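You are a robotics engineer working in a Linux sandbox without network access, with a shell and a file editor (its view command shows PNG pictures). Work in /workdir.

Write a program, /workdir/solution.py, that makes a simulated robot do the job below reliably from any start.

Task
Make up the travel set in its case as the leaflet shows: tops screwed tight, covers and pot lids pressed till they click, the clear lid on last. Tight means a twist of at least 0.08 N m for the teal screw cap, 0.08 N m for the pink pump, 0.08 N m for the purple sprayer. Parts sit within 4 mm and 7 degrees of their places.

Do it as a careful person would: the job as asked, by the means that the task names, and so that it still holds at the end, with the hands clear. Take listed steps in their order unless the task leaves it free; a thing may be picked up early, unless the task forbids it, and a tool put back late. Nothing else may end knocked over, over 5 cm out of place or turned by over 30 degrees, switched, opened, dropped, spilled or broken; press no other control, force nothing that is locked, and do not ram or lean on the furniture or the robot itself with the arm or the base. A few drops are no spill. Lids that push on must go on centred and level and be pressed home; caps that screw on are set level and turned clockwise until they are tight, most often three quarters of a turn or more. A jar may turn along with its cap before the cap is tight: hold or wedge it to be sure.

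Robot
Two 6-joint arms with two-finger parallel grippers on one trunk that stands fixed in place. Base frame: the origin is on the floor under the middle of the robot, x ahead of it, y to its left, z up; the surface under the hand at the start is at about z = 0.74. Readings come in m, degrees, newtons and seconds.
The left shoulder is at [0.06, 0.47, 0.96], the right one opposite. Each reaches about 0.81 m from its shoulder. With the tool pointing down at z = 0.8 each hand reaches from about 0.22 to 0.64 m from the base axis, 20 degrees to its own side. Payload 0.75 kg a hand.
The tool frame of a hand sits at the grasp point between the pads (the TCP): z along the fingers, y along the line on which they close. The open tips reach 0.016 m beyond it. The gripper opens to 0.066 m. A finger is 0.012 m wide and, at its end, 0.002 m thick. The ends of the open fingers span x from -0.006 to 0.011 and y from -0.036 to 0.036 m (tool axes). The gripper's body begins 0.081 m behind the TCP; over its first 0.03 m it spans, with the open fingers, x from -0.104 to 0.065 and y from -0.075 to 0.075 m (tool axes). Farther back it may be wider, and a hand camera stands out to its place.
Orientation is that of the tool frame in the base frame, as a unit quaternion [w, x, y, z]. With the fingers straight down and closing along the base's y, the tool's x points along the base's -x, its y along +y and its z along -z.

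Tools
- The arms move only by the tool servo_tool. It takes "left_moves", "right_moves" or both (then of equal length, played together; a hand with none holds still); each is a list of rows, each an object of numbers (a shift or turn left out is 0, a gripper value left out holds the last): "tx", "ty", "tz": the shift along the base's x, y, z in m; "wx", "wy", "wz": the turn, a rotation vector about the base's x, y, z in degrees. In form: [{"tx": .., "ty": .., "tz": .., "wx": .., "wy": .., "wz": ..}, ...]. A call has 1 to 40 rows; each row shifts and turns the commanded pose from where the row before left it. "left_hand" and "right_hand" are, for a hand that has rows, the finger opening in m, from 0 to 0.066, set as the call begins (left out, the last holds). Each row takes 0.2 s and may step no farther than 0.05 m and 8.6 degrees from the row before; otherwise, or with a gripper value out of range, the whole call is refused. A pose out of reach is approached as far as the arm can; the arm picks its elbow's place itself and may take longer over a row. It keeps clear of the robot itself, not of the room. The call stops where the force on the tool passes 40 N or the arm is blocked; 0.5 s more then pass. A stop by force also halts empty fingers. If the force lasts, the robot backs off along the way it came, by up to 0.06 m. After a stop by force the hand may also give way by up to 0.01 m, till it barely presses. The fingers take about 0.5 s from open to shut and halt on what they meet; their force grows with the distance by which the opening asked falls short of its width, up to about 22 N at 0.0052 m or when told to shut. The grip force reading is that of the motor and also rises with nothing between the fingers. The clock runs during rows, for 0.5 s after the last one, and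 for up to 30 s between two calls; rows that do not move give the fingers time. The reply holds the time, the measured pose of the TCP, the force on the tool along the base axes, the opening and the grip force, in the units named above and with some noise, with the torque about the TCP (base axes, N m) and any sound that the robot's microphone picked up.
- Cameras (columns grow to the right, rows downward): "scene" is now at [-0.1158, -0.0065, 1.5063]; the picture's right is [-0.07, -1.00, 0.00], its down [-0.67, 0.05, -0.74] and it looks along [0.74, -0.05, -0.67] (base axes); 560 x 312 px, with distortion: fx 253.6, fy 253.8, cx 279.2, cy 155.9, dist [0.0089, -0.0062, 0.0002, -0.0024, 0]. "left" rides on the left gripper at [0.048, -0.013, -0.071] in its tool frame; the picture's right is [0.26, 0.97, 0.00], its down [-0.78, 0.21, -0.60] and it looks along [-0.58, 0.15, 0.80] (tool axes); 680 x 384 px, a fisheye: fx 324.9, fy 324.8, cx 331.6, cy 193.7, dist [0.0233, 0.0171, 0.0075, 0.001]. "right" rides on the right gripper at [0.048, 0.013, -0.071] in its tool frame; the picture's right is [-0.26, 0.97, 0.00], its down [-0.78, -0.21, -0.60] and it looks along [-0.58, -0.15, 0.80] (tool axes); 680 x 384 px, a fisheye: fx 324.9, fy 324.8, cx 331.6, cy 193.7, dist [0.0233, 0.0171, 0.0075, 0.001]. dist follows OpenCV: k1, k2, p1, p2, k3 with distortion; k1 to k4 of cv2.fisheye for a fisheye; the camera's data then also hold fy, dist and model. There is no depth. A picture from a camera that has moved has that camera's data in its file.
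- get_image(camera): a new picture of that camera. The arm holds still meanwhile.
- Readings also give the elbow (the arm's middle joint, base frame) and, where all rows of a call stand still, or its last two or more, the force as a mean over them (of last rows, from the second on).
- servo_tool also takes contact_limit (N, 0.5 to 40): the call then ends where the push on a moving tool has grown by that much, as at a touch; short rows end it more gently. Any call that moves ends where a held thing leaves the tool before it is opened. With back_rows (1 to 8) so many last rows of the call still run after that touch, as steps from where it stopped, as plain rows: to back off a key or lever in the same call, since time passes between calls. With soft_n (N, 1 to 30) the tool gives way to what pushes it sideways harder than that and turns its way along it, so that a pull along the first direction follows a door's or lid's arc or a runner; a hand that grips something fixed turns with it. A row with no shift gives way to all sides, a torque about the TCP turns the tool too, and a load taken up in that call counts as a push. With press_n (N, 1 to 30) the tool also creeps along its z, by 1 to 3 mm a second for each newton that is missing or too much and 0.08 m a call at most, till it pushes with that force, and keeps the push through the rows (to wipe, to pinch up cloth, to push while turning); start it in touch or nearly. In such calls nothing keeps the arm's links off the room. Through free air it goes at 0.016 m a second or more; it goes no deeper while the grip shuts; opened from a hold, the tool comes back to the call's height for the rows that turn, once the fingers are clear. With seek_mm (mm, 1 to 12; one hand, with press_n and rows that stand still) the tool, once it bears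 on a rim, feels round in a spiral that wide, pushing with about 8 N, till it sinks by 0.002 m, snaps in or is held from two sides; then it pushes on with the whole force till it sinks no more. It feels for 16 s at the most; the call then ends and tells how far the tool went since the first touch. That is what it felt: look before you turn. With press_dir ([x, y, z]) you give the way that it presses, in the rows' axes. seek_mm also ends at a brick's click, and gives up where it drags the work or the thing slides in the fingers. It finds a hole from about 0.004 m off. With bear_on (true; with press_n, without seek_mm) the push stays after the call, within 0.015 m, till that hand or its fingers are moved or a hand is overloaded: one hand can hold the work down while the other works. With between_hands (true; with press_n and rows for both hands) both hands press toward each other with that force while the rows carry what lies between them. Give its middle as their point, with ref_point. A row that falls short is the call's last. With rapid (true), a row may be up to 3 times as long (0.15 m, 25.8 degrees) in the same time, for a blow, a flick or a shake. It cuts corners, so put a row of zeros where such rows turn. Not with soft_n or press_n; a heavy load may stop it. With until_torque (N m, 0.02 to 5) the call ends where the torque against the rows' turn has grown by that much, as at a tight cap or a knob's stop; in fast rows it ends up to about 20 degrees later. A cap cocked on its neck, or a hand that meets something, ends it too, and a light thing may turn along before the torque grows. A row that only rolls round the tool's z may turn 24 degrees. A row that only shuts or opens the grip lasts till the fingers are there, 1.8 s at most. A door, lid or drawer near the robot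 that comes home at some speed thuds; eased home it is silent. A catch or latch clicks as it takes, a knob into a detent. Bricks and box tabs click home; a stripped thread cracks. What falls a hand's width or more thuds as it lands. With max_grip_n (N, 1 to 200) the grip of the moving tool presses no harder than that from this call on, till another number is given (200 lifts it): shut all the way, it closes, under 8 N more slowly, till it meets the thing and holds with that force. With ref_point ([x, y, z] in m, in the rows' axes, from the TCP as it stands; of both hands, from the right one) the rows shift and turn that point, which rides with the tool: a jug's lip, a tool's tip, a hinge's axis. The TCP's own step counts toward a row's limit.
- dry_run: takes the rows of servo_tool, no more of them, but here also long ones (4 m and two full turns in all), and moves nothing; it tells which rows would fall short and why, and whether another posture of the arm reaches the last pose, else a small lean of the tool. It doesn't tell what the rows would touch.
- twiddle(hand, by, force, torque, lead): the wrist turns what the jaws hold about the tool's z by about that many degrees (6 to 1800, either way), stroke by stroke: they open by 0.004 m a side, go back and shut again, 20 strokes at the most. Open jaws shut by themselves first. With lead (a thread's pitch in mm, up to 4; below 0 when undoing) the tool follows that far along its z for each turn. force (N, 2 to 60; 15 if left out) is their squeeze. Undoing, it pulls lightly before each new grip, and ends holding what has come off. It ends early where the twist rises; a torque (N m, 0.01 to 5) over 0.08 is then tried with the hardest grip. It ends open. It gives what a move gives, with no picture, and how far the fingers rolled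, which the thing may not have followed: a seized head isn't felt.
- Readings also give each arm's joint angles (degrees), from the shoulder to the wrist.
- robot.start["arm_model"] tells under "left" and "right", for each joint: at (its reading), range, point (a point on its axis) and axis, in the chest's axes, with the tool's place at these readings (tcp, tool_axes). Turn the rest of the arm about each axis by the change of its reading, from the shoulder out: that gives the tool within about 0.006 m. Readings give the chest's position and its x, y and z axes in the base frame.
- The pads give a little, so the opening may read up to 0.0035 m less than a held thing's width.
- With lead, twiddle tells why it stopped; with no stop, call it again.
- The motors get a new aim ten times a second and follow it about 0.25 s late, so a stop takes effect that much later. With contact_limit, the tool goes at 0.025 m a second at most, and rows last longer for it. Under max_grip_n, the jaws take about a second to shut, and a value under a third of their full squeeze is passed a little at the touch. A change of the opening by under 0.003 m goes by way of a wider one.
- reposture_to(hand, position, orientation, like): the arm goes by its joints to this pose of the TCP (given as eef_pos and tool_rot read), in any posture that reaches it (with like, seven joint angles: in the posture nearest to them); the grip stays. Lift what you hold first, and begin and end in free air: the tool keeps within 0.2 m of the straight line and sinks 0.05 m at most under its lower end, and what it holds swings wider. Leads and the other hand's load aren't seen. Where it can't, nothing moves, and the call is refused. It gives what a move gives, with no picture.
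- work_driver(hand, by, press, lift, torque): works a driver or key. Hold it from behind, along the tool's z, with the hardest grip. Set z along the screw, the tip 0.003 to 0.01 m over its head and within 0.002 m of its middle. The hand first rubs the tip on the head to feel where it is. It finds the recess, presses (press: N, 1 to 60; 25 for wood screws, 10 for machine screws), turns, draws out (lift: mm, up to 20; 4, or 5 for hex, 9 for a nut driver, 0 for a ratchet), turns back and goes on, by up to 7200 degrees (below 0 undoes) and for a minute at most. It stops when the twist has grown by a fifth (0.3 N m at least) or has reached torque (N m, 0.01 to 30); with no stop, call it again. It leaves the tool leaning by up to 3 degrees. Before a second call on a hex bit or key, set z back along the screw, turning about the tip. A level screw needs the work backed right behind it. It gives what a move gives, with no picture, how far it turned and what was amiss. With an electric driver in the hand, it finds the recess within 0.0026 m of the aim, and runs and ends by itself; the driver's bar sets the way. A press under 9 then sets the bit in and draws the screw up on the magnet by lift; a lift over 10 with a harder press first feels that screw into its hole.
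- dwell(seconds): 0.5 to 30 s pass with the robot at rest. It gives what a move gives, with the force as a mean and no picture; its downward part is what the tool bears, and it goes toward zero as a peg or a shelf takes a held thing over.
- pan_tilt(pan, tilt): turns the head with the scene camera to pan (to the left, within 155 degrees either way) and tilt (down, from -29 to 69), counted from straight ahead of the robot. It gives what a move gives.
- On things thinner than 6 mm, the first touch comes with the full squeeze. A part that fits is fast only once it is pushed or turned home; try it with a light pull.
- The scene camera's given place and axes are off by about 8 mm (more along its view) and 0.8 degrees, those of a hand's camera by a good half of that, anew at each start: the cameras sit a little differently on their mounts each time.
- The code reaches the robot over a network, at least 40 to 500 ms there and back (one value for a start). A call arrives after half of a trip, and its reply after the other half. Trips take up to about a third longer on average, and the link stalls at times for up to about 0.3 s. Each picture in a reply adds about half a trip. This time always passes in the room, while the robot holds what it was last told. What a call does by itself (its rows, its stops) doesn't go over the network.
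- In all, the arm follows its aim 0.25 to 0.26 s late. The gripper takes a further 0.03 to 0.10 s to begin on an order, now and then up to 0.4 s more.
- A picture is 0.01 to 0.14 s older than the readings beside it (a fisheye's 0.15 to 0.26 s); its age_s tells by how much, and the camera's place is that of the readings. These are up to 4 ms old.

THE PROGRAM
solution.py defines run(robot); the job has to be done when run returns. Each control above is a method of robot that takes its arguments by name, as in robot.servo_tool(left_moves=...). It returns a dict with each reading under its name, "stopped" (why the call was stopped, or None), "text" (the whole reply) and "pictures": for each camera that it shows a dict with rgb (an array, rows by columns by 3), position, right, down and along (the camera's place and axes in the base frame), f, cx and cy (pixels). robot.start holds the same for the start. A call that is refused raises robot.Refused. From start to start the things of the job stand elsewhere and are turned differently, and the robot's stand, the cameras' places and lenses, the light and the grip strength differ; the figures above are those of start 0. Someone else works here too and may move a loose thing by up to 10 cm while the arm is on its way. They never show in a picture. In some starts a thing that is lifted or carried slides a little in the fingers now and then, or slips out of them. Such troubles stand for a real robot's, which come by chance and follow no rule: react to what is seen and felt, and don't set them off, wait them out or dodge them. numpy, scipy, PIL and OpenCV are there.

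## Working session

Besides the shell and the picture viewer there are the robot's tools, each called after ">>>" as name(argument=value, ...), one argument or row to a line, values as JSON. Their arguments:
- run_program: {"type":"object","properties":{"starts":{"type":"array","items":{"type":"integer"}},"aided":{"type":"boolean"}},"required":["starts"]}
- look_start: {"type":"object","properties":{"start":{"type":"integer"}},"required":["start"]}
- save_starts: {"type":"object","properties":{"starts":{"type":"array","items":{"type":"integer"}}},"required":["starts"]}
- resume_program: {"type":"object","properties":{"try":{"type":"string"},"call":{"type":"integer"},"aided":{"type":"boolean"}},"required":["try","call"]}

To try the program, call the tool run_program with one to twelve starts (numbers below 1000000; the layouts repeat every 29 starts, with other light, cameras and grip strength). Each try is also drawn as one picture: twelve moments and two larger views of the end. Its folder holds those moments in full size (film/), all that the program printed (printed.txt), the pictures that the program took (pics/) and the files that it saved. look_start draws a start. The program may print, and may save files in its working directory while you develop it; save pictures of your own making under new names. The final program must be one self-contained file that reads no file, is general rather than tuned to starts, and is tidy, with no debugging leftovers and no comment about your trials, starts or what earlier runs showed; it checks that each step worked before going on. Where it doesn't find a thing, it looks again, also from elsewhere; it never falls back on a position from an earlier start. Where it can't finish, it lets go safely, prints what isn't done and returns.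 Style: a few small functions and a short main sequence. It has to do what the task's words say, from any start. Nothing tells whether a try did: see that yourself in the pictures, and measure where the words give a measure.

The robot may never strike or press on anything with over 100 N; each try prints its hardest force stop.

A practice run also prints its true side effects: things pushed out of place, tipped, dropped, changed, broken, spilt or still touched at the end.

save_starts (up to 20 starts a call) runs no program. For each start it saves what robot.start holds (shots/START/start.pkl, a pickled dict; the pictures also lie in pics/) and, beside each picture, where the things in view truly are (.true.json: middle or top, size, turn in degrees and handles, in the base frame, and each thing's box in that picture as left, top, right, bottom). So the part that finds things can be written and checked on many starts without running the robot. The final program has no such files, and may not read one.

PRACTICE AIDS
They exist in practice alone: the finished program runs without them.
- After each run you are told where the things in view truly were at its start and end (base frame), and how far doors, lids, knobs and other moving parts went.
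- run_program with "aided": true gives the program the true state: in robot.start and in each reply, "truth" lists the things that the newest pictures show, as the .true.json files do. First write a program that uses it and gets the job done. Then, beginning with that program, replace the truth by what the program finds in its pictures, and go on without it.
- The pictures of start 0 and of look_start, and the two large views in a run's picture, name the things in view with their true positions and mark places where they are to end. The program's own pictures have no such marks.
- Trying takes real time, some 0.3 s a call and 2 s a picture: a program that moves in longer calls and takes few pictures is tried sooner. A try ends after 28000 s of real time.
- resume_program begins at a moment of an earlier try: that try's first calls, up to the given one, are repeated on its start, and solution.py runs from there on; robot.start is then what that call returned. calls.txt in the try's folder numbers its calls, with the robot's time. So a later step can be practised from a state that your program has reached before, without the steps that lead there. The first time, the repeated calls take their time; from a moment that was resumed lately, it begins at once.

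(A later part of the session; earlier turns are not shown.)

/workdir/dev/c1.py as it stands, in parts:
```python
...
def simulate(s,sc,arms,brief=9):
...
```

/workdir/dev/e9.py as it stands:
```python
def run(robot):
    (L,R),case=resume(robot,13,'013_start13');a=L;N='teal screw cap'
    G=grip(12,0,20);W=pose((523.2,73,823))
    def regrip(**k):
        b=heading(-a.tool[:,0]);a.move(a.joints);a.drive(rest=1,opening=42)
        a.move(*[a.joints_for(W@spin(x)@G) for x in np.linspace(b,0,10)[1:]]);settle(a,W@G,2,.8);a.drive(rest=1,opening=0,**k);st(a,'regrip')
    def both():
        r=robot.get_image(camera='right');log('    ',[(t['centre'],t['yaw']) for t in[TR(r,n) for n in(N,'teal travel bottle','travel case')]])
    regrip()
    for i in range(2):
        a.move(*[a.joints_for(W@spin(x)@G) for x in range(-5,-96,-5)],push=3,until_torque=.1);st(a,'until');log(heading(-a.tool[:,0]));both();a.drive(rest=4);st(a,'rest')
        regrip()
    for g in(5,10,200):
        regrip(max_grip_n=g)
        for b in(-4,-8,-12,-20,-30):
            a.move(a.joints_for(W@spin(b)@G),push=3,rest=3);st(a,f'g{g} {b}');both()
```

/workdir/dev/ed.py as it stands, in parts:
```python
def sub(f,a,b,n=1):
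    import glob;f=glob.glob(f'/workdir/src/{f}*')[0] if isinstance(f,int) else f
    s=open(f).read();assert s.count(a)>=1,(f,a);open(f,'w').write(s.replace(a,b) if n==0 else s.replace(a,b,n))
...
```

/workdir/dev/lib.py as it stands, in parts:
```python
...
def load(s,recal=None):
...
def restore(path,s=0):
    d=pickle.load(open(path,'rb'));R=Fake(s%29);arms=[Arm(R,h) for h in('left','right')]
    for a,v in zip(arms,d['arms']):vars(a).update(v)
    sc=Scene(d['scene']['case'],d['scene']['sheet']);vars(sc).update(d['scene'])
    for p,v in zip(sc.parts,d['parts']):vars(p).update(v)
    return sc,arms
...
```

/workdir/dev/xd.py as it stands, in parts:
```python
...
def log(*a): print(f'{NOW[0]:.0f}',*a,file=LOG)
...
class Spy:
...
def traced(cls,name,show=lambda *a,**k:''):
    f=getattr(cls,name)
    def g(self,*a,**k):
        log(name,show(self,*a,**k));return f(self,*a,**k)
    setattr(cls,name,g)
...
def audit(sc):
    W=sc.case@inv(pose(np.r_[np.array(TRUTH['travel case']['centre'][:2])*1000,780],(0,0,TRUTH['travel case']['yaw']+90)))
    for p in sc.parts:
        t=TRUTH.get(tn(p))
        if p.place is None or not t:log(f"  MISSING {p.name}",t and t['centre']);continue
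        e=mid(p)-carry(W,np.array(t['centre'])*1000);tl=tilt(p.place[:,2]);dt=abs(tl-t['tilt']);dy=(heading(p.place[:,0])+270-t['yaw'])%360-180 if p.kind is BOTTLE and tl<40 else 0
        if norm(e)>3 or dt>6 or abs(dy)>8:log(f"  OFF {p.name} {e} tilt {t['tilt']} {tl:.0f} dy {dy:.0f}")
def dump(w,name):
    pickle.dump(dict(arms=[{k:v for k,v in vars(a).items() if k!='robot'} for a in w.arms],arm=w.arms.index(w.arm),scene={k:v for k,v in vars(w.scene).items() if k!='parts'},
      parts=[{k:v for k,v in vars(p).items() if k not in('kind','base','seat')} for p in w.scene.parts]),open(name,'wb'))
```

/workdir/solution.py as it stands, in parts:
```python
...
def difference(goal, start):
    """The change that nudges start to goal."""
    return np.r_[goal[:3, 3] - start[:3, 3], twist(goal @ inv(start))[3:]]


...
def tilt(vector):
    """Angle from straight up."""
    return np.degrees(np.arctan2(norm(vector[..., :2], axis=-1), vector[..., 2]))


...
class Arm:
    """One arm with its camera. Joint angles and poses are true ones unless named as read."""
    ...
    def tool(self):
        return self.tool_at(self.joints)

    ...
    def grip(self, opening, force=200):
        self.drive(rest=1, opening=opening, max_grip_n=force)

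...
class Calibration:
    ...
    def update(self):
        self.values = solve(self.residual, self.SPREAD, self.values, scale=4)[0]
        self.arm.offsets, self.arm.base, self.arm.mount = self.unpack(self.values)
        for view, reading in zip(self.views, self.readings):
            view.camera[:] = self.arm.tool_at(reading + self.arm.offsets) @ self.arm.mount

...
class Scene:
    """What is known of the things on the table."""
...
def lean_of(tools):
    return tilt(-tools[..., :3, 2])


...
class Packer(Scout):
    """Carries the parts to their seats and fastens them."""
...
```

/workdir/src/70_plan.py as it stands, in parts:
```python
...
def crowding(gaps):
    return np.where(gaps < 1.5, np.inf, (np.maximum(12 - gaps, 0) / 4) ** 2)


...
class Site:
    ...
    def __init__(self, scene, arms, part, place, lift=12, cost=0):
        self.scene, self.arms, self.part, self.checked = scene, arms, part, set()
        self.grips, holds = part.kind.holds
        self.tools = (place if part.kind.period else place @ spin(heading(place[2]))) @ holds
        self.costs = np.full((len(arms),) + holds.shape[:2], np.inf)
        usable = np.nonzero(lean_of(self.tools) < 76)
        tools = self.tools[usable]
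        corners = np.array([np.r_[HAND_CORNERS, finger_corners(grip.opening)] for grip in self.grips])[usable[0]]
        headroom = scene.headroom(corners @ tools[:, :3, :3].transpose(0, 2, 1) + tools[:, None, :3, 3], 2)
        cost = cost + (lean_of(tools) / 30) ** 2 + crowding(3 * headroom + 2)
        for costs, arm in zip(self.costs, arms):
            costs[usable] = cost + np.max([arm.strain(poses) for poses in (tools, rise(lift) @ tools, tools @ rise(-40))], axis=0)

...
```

```bash
cd /workdir && cat src/85_work.py src/90_main.py; cat dev/xd.py dev/e13.py dev/ed.py dev/lg
```

```text
# ---------------------------------------------------------------- handling the parts

class Packer(Scout):
    """Carries the parts to their seats and fastens them."""

    def refit(self, part, views):
        """Updates a resting part's pose, or gives it up if it is not there any more."""
        fit = self.scene.fit_resting(part, views, part.place, (16, 10, 6, 3, 3))
        if fit.share < 0.6 or fit.count < 20:
            part.lose()
            raise Trouble(f"the {part.name} is not where it was")
        part.place = fit.place

    def pick(self, part, transfer):
        arm, hold, views = transfer.arm, transfer.hold, []
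        self.travel(arm, part.place @ hold @ rise(-90), opening=OPEN, rest=2)
        views.append(arm.look())
        self.refit(part, views)
        arm.glide(part.place @ hold @ rise(-40), step=25, rest=2)
        views.append(arm.look())
        self.refit(part, views)
        arm.glide(part.place @ hold @ rise(-20), opening=transfer.grip.opening)
        arm.reckon_aim()
        arm.glide(part.place @ hold, step=7)
        arm.settle(part.place @ hold, PINCH, 1.2)
        self.held = inv(arm.tool) @ part.place
        arm.grip(0)
        if abs(arm.opening + 1.5 - transfer.grip.width) > 3:
            raise Trouble(f"the fingers have missed the {part.name}")
        self.load = part
        arm.glide(arm.raised(arm.tool_at(arm.goal), 25))

    def check_hold(self):
        """Measures how the load sits in the fingers. Returns the picture."""
        arm, view = self.arm, self.arm.look()
        fit = self.scene.fit(self.load, [view], arm.tool @ self.held, (2, 1, 2, 1, 4, 1), (18, 10, 6, 3, 3), arm.tool @ pose(PINCH))
        if fit.share < 0.5:
            raise Trouble(f"the {self.load.name} has shifted in the fingers")
        self.load.place, self.held = fit.place, inv(arm.tool) @ fit.place
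        return view

    def release(self, opening):
        arm = self.arm
        arm.move(arm.joints)
        arm.grip(opening)
        if self.load:
            self.load.place, self.load = arm.tool @ self.held, None
        arm.glide(arm.tool_at(arm.goal) @ rise(-30))
        arm.glide(arm.tool_at(arm.goal) @ rise(-30), step=15, opening=OPEN, rest=2)

    def set_down(self, place, opening):
        arm = self.arm
        self.travel(arm, rise(25) @ place @ inv(self.held), rest=2)
        with suppress(Trouble):
            self.check_hold()
        arm.glide(rise(4) @ place @ inv(self.held))
        arm.glide(rise(-1) @ place @ inv(self.held), pace=3)
        self.release(opening)

    def sight_seat(self, part, view):
        """The part's seat as this picture has it."""
        scene, base = self.scene, part.base
        fit = scene.fit_case(view, scene.case, (3, 3, 1, 0.3, 0.3, 2), (10, 6, 3, 2))
        case = fit.place if fit.share > 0.6 and fit.count > 60 else scene.case
        if base:
            fit = scene.fit(base, [view], case @ base.seat, (1.5, 1.5, 0.3, 0.5, 0.5, 0.5), (10, 6, 3, 3))
            if fit.share > 0.6 and fit.count > 25:
                case = fit.place @ inv(base.seat)
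        return case @ part.seat

    def wiggle(self, point, size):
        """Rubs a point of the tool to and fro in all directions, under a light push."""
        arm = self.arm
        here = arm.joints_for(arm.lowered(0))
        arm.trail = np.array([0, 1.0, 0, 0, 0, 0])
        arm.move(*[here + arm.wrist_step(point, way * size * spin(75 * k)[:3, 0]) for k in range(6) for way in (1, 1, -1, -1)], here, push=2)

    def sink(self, tool, point, end, enough):
        """Lowers the tool to a height over a pose, wiggling where it sticks before it is deep enough."""
        arm, sizes = self.arm, [2, 3.5]
        height = arm.tool[2, 3] - tool[2, 3]
        while height > end + 1.2:
            arm.glide(rise(max(height - 7, end - 1)) @ tool, pace=4)
            before, height = height, arm.tool[2, 3] - tool[2, 3]
            if height > before - 2:
                if height < enough or not sizes:
                    break
                self.wiggle(point, sizes.pop(0))
                height = arm.tool[2, 3] - tool[2, 3]
        return height < enough

    def insert(self, part, turn):
        """Lowers the load into or onto its seat, turned so on it. Tells whether it went."""
        arm, kind = self.arm, part.kind
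        seat, above = self.scene.case @ part.seat, max(kind.lead + 4, kind.entry + 9)
        self.travel(arm, rise(above + 4) @ seat @ turn @ inv(self.held) @ rise(-25), rest=2)
        tool = self.sight_seat(part, self.check_hold()) @ turn @ inv(self.held)
        arm.glide(rise(above) @ tool, rest=2)
        arm.reckon_aim()
        if kind.lead > kind.entry:
            tip = carry(self.held, (0, 0, kind.corners[:, 2].min()))
            arm.settle(rise(above) @ tool, tip, 1)
            if not self.sink(tool, tip, kind.entry + 8, kind.entry + 12):
                return False
            arm.drive(rest=1)
        tool = self.sight_seat(part, self.check_hold()) @ turn @ inv(self.held)
        arm.glide(rise(kind.entry + 3) @ tool)
        arm.settle(rise(kind.entry + 3) @ tool, self.held[:3, 3])
        return self.sink(tool, self.held[:3, 3], kind.slack, (kind.entry + kind.slack) / 2)

    def press(self):
        """Pushes down, harder and harder, till there is a click."""
        arm = self.arm
        arm.clicked = False
        for push in (10, 18, 24, 30):
            if not arm.clicked:
                arm.move(arm.joints_for(arm.lowered(0)), push=push)
        return arm.clicked

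    def seat(self, part, transfer):
        arm, turn = self.arm, inv(self.scene.case @ part.seat) @ transfer.goal
        for shift in ((0, 0, 0), (1.5, 0, 0), (-1.5, 0, 0)):
            if self.insert(part, pose(shift) @ turn):
                break
            arm.glide(rise(part.kind.lead + 8) @ transfer.goal @ inv(self.held))
        else:
            raise Trouble(f"the {part.name} does not go into its place")
        part.fast = part.kind in (BOTTLE, POT, CLEAR_LID) or part.kind in (COVER, POT_LID) and self.press()
        self.release(transfer.grip.opening)
        part.seated, part.place = True, self.scene.case @ part.seat

    def screw(self, part):
        """Turns a top clockwise, stroke by stroke, till it twice in a row resists with more than the twist asked for."""
        arm, holds = plan_stroke(self.scene, self.arms, part)
        centre, turned, resisted = part.place, 0, False
        self.travel(arm, centre @ holds[0] @ rise(-45), opening=OPEN, rest=2)
        while not part.fast:
            fit = self.scene.fit(part, [arm.look()], centre @ rise(max(6 - turned / 120, 0)), (3, 3, 0.5, 0.1, 0.1, 0.1), (16, 10, 6, 3, 3))
            if fit.share < 0.5 or turned > 1800:
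                raise Trouble(f"the {part.name} does not screw on")
            centre = pose((fit.place - centre)[:3, 3] * (1, 1, 0)) @ centre
            path = arm.joints_for(centre @ holds)
            arm.glide(centre @ holds[0], opening=42)
            arm.settle(centre @ holds[0], PINCH, 1)
            arm.grip(0, force=16 if turned < 900 else 200)
            start = arm.tool
            arm.move(*path[1:], push=3, until_torque=0.1)
            stroke = -difference(arm.tool, start)[5]
            part.fast, resisted, turned = resisted and bool(arm.stopped) and stroke < 25, bool(arm.stopped), turned + stroke
            if not part.fast:
                arm.move(arm.joints)
                arm.grip(42)
                arm.move(*path[np.abs(path - arm.joints).max(axis=1).argmin()::-1], rest=2)
                arm.reckon_aim()
        self.release(42)

    def find_case_again(self):
        """Notes where the case is now; it is loose."""
        scene = self.scene
        for offset in ((-60, 0, 270), (-30, 0, 340), (-200, 0, 340)):
            self.look_at(scene.case[:3, 3], offset)
            view = self.arm.look()
            for guess in (scene.case, rough_fit(view, scene.case, CASE_EDGES[::3], view.whiteness, 30), spot_case(view)[1]):
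                fit = scene.fit_case(view, guess, (10, 10, 10, 3, 3, 5), (6, 4, 3, 2))
                if fit.share > 0.6 and fit.count > 100:
                    return scene.move_case(fit.place)
        raise Trouble("the case is not to be seen")

    def recover(self, part, source, opening):
        """Frees the hand after a mishap, and puts back what it still holds."""
        arm = self.arm
        arm.drive(rest=2)
        if self.load and abs(arm.opening - opening + 13.5) < 8:
            with suppress(Trouble):
                self.set_down(source, opening)
        if self.load:
            part.place, self.load = arm.tool @ self.held, None
        arm.grip(arm.opening + 12)
        arm.glide(arm.raised(arm.tool, 50))

    def advance(self, part):
        """Does the next thing that the part needs."""
        if part.place is None:
            self.search(part)
        if not part.seated:
            transfer, source = plan_transfer(self.scene, self.arms, part), part.place
            if not transfer:
                raise Trouble(f"there is no way to take hold of the {part.name}")
            try:
                self.pick(part, transfer)
                if transfer.final:
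                    self.seat(part, transfer)
                else:
                    self.set_down(transfer.goal, transfer.grip.opening)
            except Trouble:
                self.recover(part, source, transfer.grip.opening)
                if part.place is not None:
                    part.lose()
                raise
        elif part.kind in (CAP, PUMP):
            self.screw(part)
            self.find_case_again()
        else:
            raise Trouble(f"the {part.name} has not clicked")

    def fit_in(self, part):
        for _ in range(12):
            try:
                self.advance(part)
            except Trouble as trouble:
                print(f"{part.name}: {trouble}")
            if part.fast:
                return
        raise Trouble(f"the {part.name} could not be fitted")


def run(robot):
    packer = Packer(robot)
    packer.get_bearings()
    for part in packer.scene.parts:
        packer.fit_in(part)
    packer.withdraw()


import pickle,time,os
np.set_printoptions(precision=1,suppress=True,linewidth=200)
LOG=open('log.txt','a',buffering=1);NOW=[0];TRUTH={};LAST={}
def log(*a): print(f'{NOW[0]:.0f}',*a,file=LOG)
TN={'teal bottle':'teal travel bottle','pink bottle':'pink travel bottle','purple bottle':'purple travel bottle','pink cover':'pink pump cover','purple cover':'purple sprayer cover','yellow pot':'yellow travel pot','green pot':'green travel pot','clear lid':'clear case lid'}
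def tn(p): return TN.get(p.name,p.name)
def mid(p,P=None):
    z=p.kind.corners[:,2];return carry(p.place if P is None else P,(0,0,(z.min()+z.max())/2))
class Spy:
    def __init__(s,r): s.r=r;s.start=r.start;s.Refused=r.Refused;s.n=0
    def __getattr__(s,name):
        def call(**k):
            r=getattr(s.r,name)(**k);s.n+=1;NOW[0]=r.get('time_s',NOW[0]);TRUTH.update({t['name']:dict(t,at=NOW[0]) for t in r.get('truth') or ()} if name=='get_image' else {});LAST[name]=r
            x=' | '.join(l for l in r['text'].split('\n') if l and not l.startswith(('time_s','left_','right_','chest','head','truth')) and 'allow a turn' not in l)
            if x and name=='servo_tool':log('   !!',x[:200])
            return r
        return call
def traced(cls,name,show=lambda *a,**k:''):
    f=getattr(cls,name)
    def g(self,*a,**k):
        log(name,show(self,*a,**k));return f(self,*a,**k)
    setattr(cls,name,g)
traced(Scout,'look_round',lambda s,t,*a:t)
traced(Scout,'take_stock',lambda s,v:f'cpu {time.process_time():.0f}')
def audit(sc):
    W=sc.case@inv(pose(np.r_[np.array(TRUTH['travel case']['centre'][:2])*1000,780],(0,0,TRUTH['travel case']['yaw']+90)))
    for p in sc.parts:
        t=TRUTH.get(tn(p))
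        if p.place is None or not t:log(f"  MISSING {p.name}",t and t['centre']);continue
        e=mid(p)-carry(W,np.array(t['centre'])*1000);tl=tilt(p.place[:,2]);dt=abs(tl-t['tilt']);dy=(heading(p.place[:,0])+270-t['yaw'])%360-180 if p.kind is BOTTLE and tl<40 else 0
        if norm(e)>3 or dt>6 or abs(dy)>8:log(f"  OFF {p.name} {e} tilt {t['tilt']} {tl:.0f} dy {dy:.0f}")
def dump(w,name):
    pickle.dump(dict(arms=[{k:v for k,v in vars(a).items() if k!='robot'} for a in w.arms],arm=w.arms.index(w.arm),scene={k:v for k,v in vars(w.scene).items() if k!='parts'},
      parts=[{k:v for k,v in vars(p).items() if k not in('kind','base','seat')} for p in w.scene.parts]),open(name,'wb'))
def run(robot):
    w=Scout(Spy(robot));D=[];look=Arm.look
    def spylook(a):
        v=look(a);p=dict(LAST['get_image']['pictures'][a.side]);p['rgb']=cv2.imencode('.png',p['rgb'])[1];D.append(dict(side=a.side,pic=p,reading=a.reading,w=a.opening));return v
    Arm.look=spylook
    w.get_bearings();audit(w.scene);dump(w,'state.pkl');log('end cpu',time.process_time());pickle.dump((D,TRUTH),open('views.pkl','wb'))
def sub(f,a,b,n=1):
    import glob;f=glob.glob(f'/workdir/src/{f}*')[0] if isinstance(f,int) else f
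    s=open(f).read();assert s.count(a)>=1,(f,a);open(f,'w').write(s.replace(a,b) if n==0 else s.replace(a,b,n))
def between(f,a,b,new):
    import glob;f=glob.glob(f'/workdir/src/{f}*')[0] if isinstance(f,int) else f
    s=open(f).read();i=s.index(a);j=s.index(b,i+1) if b else len(s);open(f,'w').write(s[:i]+new+s[j:])
#!/bin/bash
d=$(ls -d /workdir/runs/* | tail -1); cut -c1-${1:-330} $d/log.txt | sed -E 's/ +/ /g; s/\[ /[/g; s/ \]/]/g'
```

```bash
cd /workdir && cat dev/lib.py dev/c1.py dev/c2.py dev/b3.py dev/mont.py; ls data | head -50; du -sh runs data
```

```text
import glob,pickle,sys,json
sys.path.insert(0,'/workdir/dev')
for f in sorted(glob.glob('/workdir/src/*.py')): exec(compile(open(f).read(),f,'exec'))
from mont import mont
np.set_printoptions(precision=2,suppress=True,linewidth=170)
class Fake:
    def __init__(s,n): s.start=pickle.load(open(f'/workdir/shots/{n}/start.pkl','rb'))
def truth(s):
    T={}
    for f in sorted(glob.glob(f'/workdir/shots/{s%29}/pics/*.true.json')):
        for t in json.load(open(f))['things']: T[t['name']]=t
    return T
DS=sorted(int(f.split('/')[-1][:-4]) for f in glob.glob('/workdir/data/*.pkl'))
def load(s,recal=None):
    D,case,cal,st=pickle.load(open(f'/workdir/data/{s}.pkl','rb'));R=Fake.__new__(Fake);R.start=st
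    A={h:Arm(R,h) for h in('left','right')};V=[];T={}
    for h,a in A.items():
        a.offsets,a.base,a.mount=cal[h]
        def mk(d):
            a.reading,a.opening=d['reading'],d['w'];R.get_image=lambda camera:dict(pictures={h:d['pic']});v=a.look();v.tag=d['tag'];v.side=h;v.reading=d['reading'];return v
        a.balance=1;a.balance=colour_balance([mk(d) for d in D if d['side']==h and d['tag']=='cal'],case)
        V+=[mk(d) for d in D if d['side']==h]
        if recal:
            vs=[v for v in V if v.side==h];recal(a,Arm(R,h).mount,case,vs)
            for v in vs:v.camera=a.tool_at(v.reading+a.offsets)@a.mount;v.eye=v.camera[:3,3]
    for d in D:T.update({t['name']:t for t in d['truth']})
    W=case@inv(pose(np.r_[np.array(T['travel case']['centre'][:2])*1000,780]))
    for t in T.values():t['c']=carry(W,np.array(t['centre'])*1000)
    p=D[0]['pic'];return V,case,T,View(p,camera_pose(p)),A
def crop(v,P,r=40,size=200,pts=None):
    c=v.project(P);h=r*v.focal[0]/norm(P-v.camera[:3,3]);k=size/(2*h)
    M=np.array([[-k,0,size/2+k*c[0]],[0,-k,size/2+k*c[1]]]);im=cv2.warpAffine(v.rgb.clip(0,255).astype(np.uint8),M,(size,size),flags=cv2.INTER_CUBIC)
    if pts is not None:
        for q in v.project(pts)@M[:,:2].T+M[:,2]:cv2.circle(im,tuple(np.round(q*16).astype(int)),9,(255,255,0),-1,cv2.LINE_AA,4)
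    return im
TN={'teal bottle':'teal travel bottle','pink bottle':'pink travel bottle','purple bottle':'purple travel bottle','pink cover':'pink pump cover','purple cover':'purple sprayer cover','yellow pot':'yellow travel pot','green pot':'green travel pot','clear lid':'clear case lid'}
def tn(p): return TN.get(p.name,p.name)
def mid(p,P=None):
    z=p.kind.skin[:,2];return carry(p.place if P is None else P,(0,0,(z.min()+z.max())/2))
def wrap(a): return (a+180)%360-180
def restore(path,s=0):
    d=pickle.load(open(path,'rb'));R=Fake(s%29);arms=[Arm(R,h) for h in('left','right')]
    for a,v in zip(arms,d['arms']):vars(a).update(v)
    sc=Scene(d['scene']['case'],d['scene']['sheet']);vars(sc).update(d['scene'])
    for p,v in zip(sc.parts,d['parts']):vars(p).update(v)
    return sc,arms
def surveyed(s):
    d=sorted(glob.glob(f'/workdir/runs/*_start{s}/views.pkl'))[-1][:-10];sc,arms=restore(d+'/state.pkl',s);D,T=pickle.load(open(d+'/views.pkl','rb'));V=[]
    for x in D:
        a=arms[x['side']=='right'];a.reading,a.opening=x['reading'],x['w'];p=dict(x['pic'],rgb=cv2.imdecode(x['pic']['rgb'],1));a.robot.get_image=lambda camera:dict(pictures={camera:p});V.append(a.look())
    W=sc.case@inv(pose(np.r_[np.array(T['travel case']['centre'][:2])*1000,780]))
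    for t in T.values():t['c']=carry(W,np.array(t['centre'])*1000)
    return sc,arms,V,T
exec(open('dev/lib.py').read())
import time
def desc(p,t):
    a=t.arm;S=p.place@t.hold;D=t.goal@t.hold
    al=np.degrees(np.arctan2(-t.hold[2,0],-t.hold[2,2]))
    return f"{a.side[0].upper()}{t.grip.height:.0f}{'b' if t.grip.back else ''} a{al:.0f} l{lean_of(S):.0f}>{lean_of(D):.0f} s{a.strain(S):.1f}>{a.strain(D):.1f} c{t.cost:.0f}"+('' if t.final else f" @{t.goal[0,3]:.0f},{t.goal[1,3]:.0f},t{tilt(t.goal[:,2]):.0f}")
def simulate(s,sc,arms,brief=9):
    out=[];t0=time.time();n=0
    for p in sc.parts:
        if p.place is None:out.append(f'  {p.name}: missing');p.seated=True;sc.move_case(sc.case);continue
        L=[];t1=time.time();c=None
        for k in range(5):
            t=plan_transfer(sc,arms,p)
            if t is None:L.append('NONE');c=99;break
            c=c or t.cost;L.append(desc(p,t));p.place=t.goal;n+=1
            if t.final:break
        p.seated=True;sc.move_case(sc.case)
        if p.kind.slack>3:a,h=plan_stroke(sc,arms,p);L.append(f"screw {a.side[0]} {6*len(h)-6} l{lean_of(h[0]):.0f}")
        if c>brief or p.kind.slack>3 and len(h)<16:out.append(f"  {p.name} {time.time()-t1:.0f}s: "+' | '.join(L))
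    print(s,sc.case[:2,3],'%.0fs'%(time.time()-t0),n,'moves',flush=True);print(*out,sep='\n')
if __name__=='__main__':
  for s in ([int(x) for x in sys.argv[1:]] or DS):
    V,case,T,sv,A=load(s);P,sh=pickle.load(open(f'data/sc{s}.pk','rb'));sc=Scene(case,sh)
    for p,(pl,c) in zip(sc.parts,P):p.place=pl
    simulate(s,sc,list(A.values()))
__name__='x';exec(open('dev/c1.py').read())
ims=[]
def why(sc,arms,p):
    S=Site(sc,arms,p,p.place);idx=np.argwhere(S.costs<np.inf);R=[]
    for i in map(tuple,idx):
        a,tool,o=arms[i[0]],S.tools[i[1:]],S.grips[i[1]].opening;h=inv(p.place)@tool
        g=[round(sc.gaps(arm_points(a,tool@rise(-b),w),[p]).min(),1) for b,w in((0,o),(20,o),(40,OPEN),(90,OPEN))]
        R.append((min(g[:2]),a.side[0],round(np.degrees(np.arctan2(-h[2,0],-h[2,2]))),round(lean_of(tool)),*g,round(S.costs[i],1)))
    print('  ',len(idx),'alphas ok',sorted({r[2] for r in R if min(r[4:8])>1.5}),[tuple(x if isinstance(x,str) else float(x) for x in r[1:]) for r in sorted(R,reverse=True)[:3]])
for s,n in((0,'green pot lid'),(1,'pink pump'),(6,'purple sprayer'),(8,'pink pump'),(8,'yellow pot'),(9,'yellow pot lid'),(13,'purple sprayer'),(16,'purple sprayer'),(16,'teal screw cap'),(18,'yellow pot')):
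    V,case,T,sv,A=load(s);P,sh=pickle.load(open(f'data/sc{s}.pk','rb'));sc=Scene(case,sh);arms=list(A.values())
    for p,(pl,c) in zip(sc.parts,P):p.place=pl
    p=[p for p in sc.parts if p.name==n][0];ims.append(crop(witnesses(sc,p,V,p.place)[0],p.middle,90,290))
    for q in sc.parts[:sc.parts.index(p)]:q.seated=True
    sc.move_case(case);print(s,n,p.middle.round(),round(tilt(p.place[:,2])),round(heading(p.place[:,2])));why(sc,arms,p)
mont(ims,'v/a.png',5,1,False)
exec(open('dev/lib.py').read())
import time
for s in ([int(x) for x in sys.argv[1:]] or DS):
    V,case,T,sv,A=load(s);sc=Scene(case,spot_sheet(sv,case));vs=[v for v in V if v.tag in('survey','cal')];t0=time.time();out=[];mn=1
    e0=carry(sc.sheet,(96,0,133))-T['travel set leaflet']['c'];sc.fit_sheet(vs);e1=carry(sc.sheet,(96,0,133))-T['travel set leaflet']['c']
    for col in HUES:recognise(sc,col,vs)
    for p in sc.parts:
        t=T[tn(p)]
        if p.place is None:out.append(f"  MISSING {p.name} {t['c']}");continue
        e=mid(p)-t['c'];tl=tilt(p.place[:,2]);dt=abs(tl-t['tilt']);dy=wrap(heading(p.place[:,0])+90-t["yaw"]) if p.kind is BOTTLE and tl<40 else 0
        if norm(e)>3.5 or dt>7 or p.doubtful or abs(dy)>8 or(tl>50 and p.kind is not PUMP):out.append(f"  {p.name} {e.round(1)} tilt {t['tilt']} {tl:.0f} dy {dy:.0f} {p.doubtful}")
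    print(s,'%.0fs'%(time.time()-t0),e0[:2].round(),e1[:2].round());print(*out,sep='\n')
    pickle.dump(([(p.place,p.doubtful) for p in sc.parts],sc.sheet),open(f'data/sc{s}.pk','wb'))
import sys
from PIL import Image, ImageDraw
def mont(files,out='v/a.png',cols=2,scale=1,rot=True,crop=None):
    ims=[]
    for f in files:
        im=(Image.open(f) if isinstance(f,str) else Image.fromarray(f)).convert('RGB')
        if crop: im=im.crop(crop)
        if rot and not(isinstance(f,str) and 'scene' in f): im=im.rotate(180)
        im=im.resize((int(im.width*scale),int(im.height*scale)),Image.LANCZOS)
        if isinstance(f,str): ImageDraw.Draw(im).text((3,3),f.split('/')[-1],fill=(255,255,0))
        ims.append(im)
    w=max(i.width for i in ims);h=max(i.height for i in ims)
    W=Image.new('RGB',(w*min(cols,len(ims)),h*((len(ims)+cols-1)//cols)))
    for i,im in enumerate(ims): W.paste(im,(i%cols*w,i//cols*h))
    W.save(out)
if __name__=='__main__':
    mont(sys.argv[4:],sys.argv[1],int(sys.argv[2]),float(sys.argv[3]))
0.pkl
1.pkl
13.pkl
14.pkl
16.pkl
18.pkl
21.pkl
25.pkl
6.pkl
8.pkl
9.pkl
sc0.pk
sc1.pk
sc13.pk
sc14.pk
sc16.pk
sc18.pk
sc21.pk
sc25.pk
sc6.pk
sc8.pk
sc9.pk
1.3G	runs
302M	data
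```

```bash
cd /workdir && head -5 runs/025_start4/calls.txt; tail -3 runs/025_start4/calls.txt; ls runs/025_start4; cat runs/025_start4/log.txt | cut -c1-200; cat runs/025_start5/log.txt | cut -c1-200; grep -n "resum\|start\b" dev/xc.py dev/xp.py dev/e9.py | head -20
```

```text
1 2.3 s servo_tool
2 5.1 s servo_tool
3 6.7 s pan_tilt
4 7.0 s get_image
5 10.3 s servo_tool
90 165.8 s get_image
91 170.2 s servo_tool
92 170.8 s get_image
calls.txt
film
film.png
log.txt
pics
printed.txt
solution.py
state.pkl
views.pkl
133 take_stock cpu 97
133 look_round [313.7 497.5 780.4]
152 look_round [322.9 570.2 772.4]
161    !! left hand out of reach, approached as far as the arm can: row 4 (row 4: joint 5 at its end (1 is at the shoulder); short by 0.019 m and 0.0 degrees)
170 end cpu 115.653870032
130 take_stock cpu 9
130 look_round [376.9 446.8 772.4]
147 end cpu 119.839405161
dev/xc.py:8:    d,case=pickle.load(open(f'/workdir/dev/cal{s}.pkl','rb'));st=robot.start
dev/xc.py:9:    s0=pickle.load(open(f'/workdir/shots/{s}/start.pkl','rb'))
dev/xc.py:25:def line(a,goal,step=10,start=None,**k):
dev/xc.py:26:    s=a.tool if start is None else start;d=difference(goal,s);n=max(1,int(np.ceil(max(norm(d[:3])/step,norm(d[3:])/6))))
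dev/xc.py:44:def resume(robot,s,parent=None):
dev/xc.py:47:        S=pickle.load(open(f'/workdir/runs/{parent}/states.pkl','rb'));t=max(k for k in S if k<=robot.start['time_s']+.05)
dev/e9.py:2:    (L,R),case=resume(robot,13,'013_start13');a=L;N='teal screw cap'
```

View /workdir/start0/pics/000_scene.png

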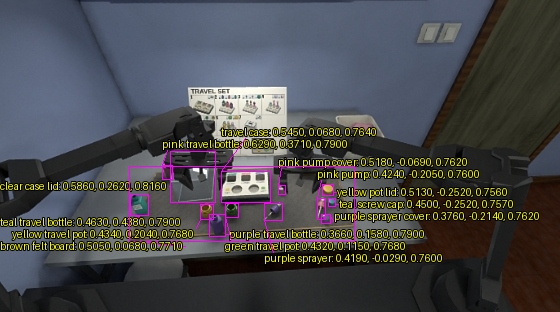

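```bash
cd /workdir && cat > dev/xe.py <<'EOF'
def describe(p,t):
    a=t.arm;S=p.place@t.hold;D=t.goal@t.hold
    al=np.degrees(np.arctan2(-t.hold[2,0],-t.hold[2,2]))
    return f"{a.side[0].upper()}{t.grip.height:.0f}{'b' if t.grip.back else ''} a{al:.0f} l{lean_of(S):.0f}>{lean_of(D):.0f} c{t.cost:.0f}"+('' if t.final else f" @{t.goal[0,3]:.0f},{t.goal[1,3]:.0f},t{tilt(t.goal[:,2]):.0f}")
traced(Packer,'pick',lambda s,p,t:f'{p.name} {describe(p,t)}')
for n in('set_down','recover','search','find_case_again','wiggle'):traced(Packer,n)
def after(cls,name,show):
    f=getattr(cls,name)
    def g(self,*a,**k):
        b=dict(held=self.held,place=a[0].place if a and isinstance(a[0],Part) else None);r=f(self,*a,**k);log('  ',name,show(self,r,b,*a,**k));return r
    setattr(cls,name,g)
FITS=[];_fe=fit_edges
def fit_edges(*a,**k):
    f=_fe(*a,**k);FITS.append(f);return f
def fs(k=-1): return f'{FITS[k].share:.2f}/{FITS[k].count}'
if VERBOSE:
    after(Packer,'refit',lambda s,r,b,p,v:f'#{PICS[0]} {difference(p.place,b["place"])} {fs()}')
    after(Packer,'check_hold',lambda s,r,b:f'#{PICS[0]} {difference(s.held,b["held"])} {fs()} w{s.arm.opening:.1f}')
    after(Packer,'sight_seat',lambda s,r,b,p,v:f'{difference(r,s.scene.case@p.seat)} {fs(-2) if p.base else ""} {fs()}')
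    after(Packer,'sink',lambda s,r,b,tool,*a:f'{r} {difference(s.arm.tool,tool)}')
    after(Packer,'press',lambda s,r,b:f'{r} {difference(s.arm.tool@s.held,s.scene.case@s.load.seat)[:3]}')
PICS=[0];_look=Arm.look
def spylook(a):
    v=_look(a);PICS[0]+=1;p=dict(LAST['get_image']['pictures'][a.side]);p['rgb']=cv2.imencode('.png',p['rgb'])[1]
    with open('looks.pkl','ab') as f:pickle.dump(dict(side=a.side,pic=p,reading=a.reading,w=a.opening,n=a.robot.n,truth=LAST['get_image'].get('truth')),f)
    return v
Arm.look=spylook
_print=print
def print(*a,**k): _print(*a,**k);log('PRINT',*a)
_adv=Packer.advance
def adv(s,p,*a):
    dump(s,f'state{s.robot.n}.pkl');log(f'== {p.name} call {s.robot.n}')
    if STOP and STOP(s,p):raise SystemExit
    return _adv(s,p,*a)
Packer.advance=adv
_gb=Packer.get_bearings
def gb(w):
    if RESUME:
        d=pickle.load(open(f'/workdir/runs/{RESUME[0]}/state{RESUME[1]}.pkl','rb'));w.robot.n=RESUME[1]
        for a,v in zip(w.arms,d['arms']):vars(a).update(v)
        w.arm=w.arms[d['arm']];w.scene=Scene(d['scene']['case'],d['scene']['sheet']);vars(w.scene).update(d['scene'])
        for p,v in zip(w.scene.parts,d['parts']):vars(p).update(v)
    else:
        _gb(w);dump(w,'state.pkl')
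        if TRUTH:audit(w.scene)
Packer.get_bearings=gb
_run=run
def run(robot):
    spy=Spy(robot)
    if RESUME:spy.start=pickle.load(open(f"/workdir/shots/{int(RESUME[0].split('start')[1])%29}/start.pkl",'rb'))
    try:_run(spy)
    except SystemExit:pass
    log('end cpu',round(time.process_time()))
EOF
cat > dev/mk <<'EOF'
#!/bin/bash
# mk [verbose] [resume tuple] [stop lambda]
cd /workdir; (cat src/*.py; echo; echo "VERBOSE=${1:-1};RESUME=${2:-None};STOP=${3:-None}"; cat dev/xd.py dev/xe.py) > solution.py; python -c "import runpy,os;os.chdir('/tmp');runpy.run_path('/workdir/solution.py')"
EOF
chmod +x dev/mk; dev/mk; cat > dev/c8.py <<'EOF'
__name__='x';exec(open('dev/c1.py').read())
for s in [int(x) for x in sys.argv[1:]]:
    sc,arms=restore(sorted(glob.glob(f'/workdir/runs/*_start{s}/state.pkl'))[-1],s);simulate(s,sc,arms,0)
EOF
python dev/c8.py 4 5
```

```text
4 [482. 132.] 8s 15 moves
  teal bottle 1s: L50 a0 l0>0 s0.0>0.0 c5
  pink bottle 0s: L50 a-10 l10>10 s0.0>0.2 c6
  purple bottle 0s: L77 a20 l20>20 s0.2>0.0 c6
  teal screw cap 1s: L11 a0 l0>0 s0.0>0.0 c6 | screw l 162 l0
  pink pump 1s: R10 a120 l30>20 s0.0>1.5 c27 @322,124,t105 | L10 a-70 l35>70 s0.3>0.6 c14 | screw l 162 l20
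  purple sprayer 0s: R10 a70 l43>70 s0.6>0.8 c16 | screw l 54 l20
  pink cover 0s: L17 a-30 l30>30 s1.6>0.0 c10
  purple cover 0s: R17 a40 l40>40 s0.4>1.3 c12
  yellow pot 1s: L26 a20 l20>20 s0.0>0.0 c10
  green pot 1s: L26 a10 l10>10 s0.0>0.0 c9
  yellow pot lid 1s: R10 a0 l0>0 s0.0>0.0 c14 @342,-28,t0 | L10 a10 l10>10 s0.2>0.0 c8
  green pot lid 1s: R10 a40 l40>40 s0.0>0.2 c13
  clear lid 0s: L128b a-20 l20>20 s0.0>0.0 c6
5 [514.  32.] 5s 13 moves
  teal bottle 1s: L77 a20 l20>20 s0.0>0.0 c6
  pink bottle 0s: L77 a30 l30>30 s0.4>0.0 c8
  purple bottle 1s: L77 a-40 l40>40 s0.0>0.7 c9
  teal screw cap 0s: L11 a20 l20>20 s0.0>0.0 c8 | screw l 144 l30
  pink pump 0s: R10 a70 l20>70 s0.0>0.6 c13 | screw l 102 l30
  purple sprayer 0s: NONE | screw r 126 l40
  pink cover 0s: R17 a30 l30>30 s0.3>1.1 c10
  purple cover 0s: R17 a20 l20>20 s0.0>0.9 c8
  yellow pot 1s: L26 a10 l10>10 s2.0>0.0 c11
  green pot 1s: L26 a-20 l20>20 s0.0>2.0 c12
  yellow pot lid 0s: R10 a30 l30>30 s0.0>0.2 c11
  green pot lid 0s: R10 a20 l20>20 s0.0>0.0 c9
  clear lid 0s: L128 a0 l0>0 s0.0>0.0 c16 @454,272,t0 | L128 a-50 l50>50 s0.0>0.0 c11
```

```bash
cd /workdir && python - <<'EOF'
exec(open('dev/ed.py').read())
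sub(70,"cost = cost + (lean_of(tools) / 30) ** 2 + crowding(3 * headroom + 2)","cost = cost + np.array([grip.cost for grip in self.grips])[usable[0]] + (lean_of(tools) / 30) ** 2 + crowding(3 * headroom + 2)")
EOF
dev/mk; python dev/c8.py 4
```

```text
4 [482. 132.] 8s 15 moves
  teal bottle 1s: L50 a0 l0>0 s0.0>0.0 c5
  pink bottle 1s: L50 a-10 l10>10 s0.0>0.2 c6
  purple bottle 1s: L50 a-20 l20>20 s0.0>0.8 c7
  teal screw cap 1s: L11 a0 l0>0 s0.0>0.0 c6 | screw l 162 l0
  pink pump 1s: R10 a120 l30>20 s0.0>1.5 c27 @322,124,t105 | L10 a-70 l35>70 s0.3>0.6 c14 | screw l 162 l20
  purple sprayer 0s: R10 a70 l43>70 s0.6>0.8 c16 | screw l 54 l20
  pink cover 0s: L17 a-30 l30>30 s1.6>0.0 c10
  purple cover 0s: R17 a40 l40>40 s0.4>1.3 c12
  yellow pot 1s: L26 a20 l20>20 s0.0>0.0 c10
  green pot 1s: L26 a10 l10>10 s0.0>0.0 c9
  yellow pot lid 1s: R10 a0 l0>0 s0.0>0.0 c14 @342,-28,t0 | L10 a10 l10>10 s0.2>0.0 c8
  green pot lid 0s: R10 a40 l40>40 s0.0>0.2 c13
  clear lid 0s: L128 a-20 l20>20 s0.0>0.0 c7
```

>>> run_program(
  starts=[4],
  aided=true,
)

```text
start 4: the program crashed; ended at 132 s after 76 calls; force stops 0; side effects: none; picture: runs/026_start4/film.png
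truly, at the start (base frame, m): teal travel bottle middle [0.419, 0.263, 0.79], turned 172.0 degrees; pink travel bottle middle [0.327, 0.484, 0.79], turned -179.0 degrees; purple travel bottle middle [0.336, 0.557, 0.782], turned -143.0 degrees; yellow travel pot middle [0.351, -0.068, 0.768], turned -37.0 degrees; green travel pot middle [0.383, 0.006, 0.768], turned -109.0 degrees; clear case lid middle [0.514, 0.426, 0.816], turned 68.0 degrees; teal screw cap middle [0.382, 0.077, 0.757], turned 46.0 degrees; pink pump middle [0.548, -0.328, 0.753], turned 30.0 degrees; purple sprayer middle [0.322, -0.263, 0.761], turned -21.0 degrees; pink pump cover middle [0.411, -0.1, 0.762], turned -105.0 degrees; purple sprayer cover middle [0.32, -0.208, 0.762], turned 21.0 degrees; yellow pot lid middle [0.512, -0.194, 0.756], turned -16.0 degrees; green pot lid middle [0.521, -0.26, 0.756], turned 27.0 degrees; brown felt board middle [0.455, 0.118, 0.771], turned -90.0 degrees; travel case middle [0.495, 0.118, 0.764], turned -90.0 degrees
truly, at the end (base frame, m): teal travel bottle middle [0.419, 0.263, 0.79], turned 172.0 degrees; pink travel bottle middle [0.327, 0.484, 0.79], turned -179.0 degrees; purple travel bottle middle [0.336, 0.557, 0.782], turned -143.0 degrees; yellow travel pot middle [0.351, -0.068, 0.768], turned -37.0 degrees; green travel pot middle [0.383, 0.006, 0.768], turned -109.0 degrees; clear case lid middle [0.514, 0.426, 0.816], turned 68.0 degrees; teal screw cap middle [0.382, 0.077, 0.757], turned 46.0 degrees; pink pump middle [0.548, -0.328, 0.753], turned 30.0 degrees; purple sprayer middle [0.322, -0.263, 0.761], turned -21.0 degrees; pink pump cover middle [0.411, -0.1, 0.762], turned -105.0 degrees; purple sprayer cover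 middle [0.32, -0.208, 0.762], turned 21.0 degrees; yellow pot lid middle [0.512, -0.194, 0.756], turned -16.0 degrees; green pot lid middle [0.521, -0.26, 0.756], turned 27.0 degrees
rint(*a,**k): _print(*a,**k);log('PRINT',*a)
                                      ~~~^^^^^^^^^^^^
  File "solution.py", line 1617, in log
    def log(*a): print(f'{NOW[0]:.0f}',*a,file=LOG)
                 ~~~~~^^^^^^^^^^^^^^^^^^^^^^^^^^^^^
  File "solution.py", line 1676, in print
    def print(*a,**k): _print(*a,**k);log('PRINT',*a)
                                      ~~~^^^^^^^^^^^^
  File "solution.py", line 1617, in log
    def log(*a): print(f'{NOW[0]:.0f}',*a,file=LOG)
                 ~~~~~^^^^^^^^^^^^^^^^^^^^^^^^^^^^^
  File "solution.py", line 1676, in print
    def print(*a,**k): _print(*a,**k);log('PRINT',*a)
                                      ~~~^^^^^^^^^^^^
  File "solution.py", line 1617, in log
    def log(*a): print(f'{NOW[0]:.0f}',*a,file=LOG)
                 ~~~~~^^^^^^^^^^^^^^^^^^^^^^^^^^^^^
  File "solution.py", line 1676, in print
    def print(*a,**k): _print(*a,**k);log('PRINT',*a)
                                      ~~~^^^^^^^^^^^^
  File "solution.py", line 1617, in log
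    def log(*a): print(f'{NOW[0]:.0f}',*a,file=LOG)
                 ~~~~~^^^^^^^^^^^^^^^^^^^^^^^^^^^^^
  File "solution.py", line 1676, in print
    def print(*a,**k): _print(*a,**k);log('PRINT',*a)
                                      ~~~^^^^^^^^^^^^
  File "solution.py", line 1617, in log
    def log(*a): print(f'{NOW[0]:.0f}',*a,file=LOG)
                 ~~~~~^^^^^^^^^^^^^^^^^^^^^^^^^^^^^
  File "solution.py", line 1676, in print
    def print(*a,**k): _print(*a,**k);log('PRINT',*a)
                                      ~~~^^^^^^^^^^^^
  File "solution.py", line 1617, in log
    def log(*a): print(f'{NOW[0]:.0f}',*a,file=LOG)
                 ~~~~~^^^^^^^^^^^^^^^^^^^^^^^^^^^^^
  File "solution.py", line 1676, in print
    def print(*a,**k): _print(*a,**k);log('PRINT',*a)
                                      ~~~^^^^^^^^^^^^
  File "solution.py", line 1617, in log
    def log(*a): print(f'{NOW[0]:.0f}',*a,file=LOG)
                 ~~~~~^^^^^^^^^^^^^^^^^^^^^^^^^^^^^
  File "solution.py", line 1676, in print
    def print(*a,**k): _print(*a,**k);log('PRINT',*a)
                                      ~~~^^^^^^^^^^^^
  File "solution.py", line 1617, in log
    def log(*a): print(f'{NOW[0]:.0f}',*a,file=LOG)
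                 ~~~~~^^^^^^^^^^^^^^^^^^^^^^^^^^^^^
  File "solution.py", line 1676, in print
    def print(*a,**k): _print(*a,**k);log('PRINT',*a)
                                      ~~~^^^^^^^^^^^^
RecursionError: maximum recursion depth exceeded
```

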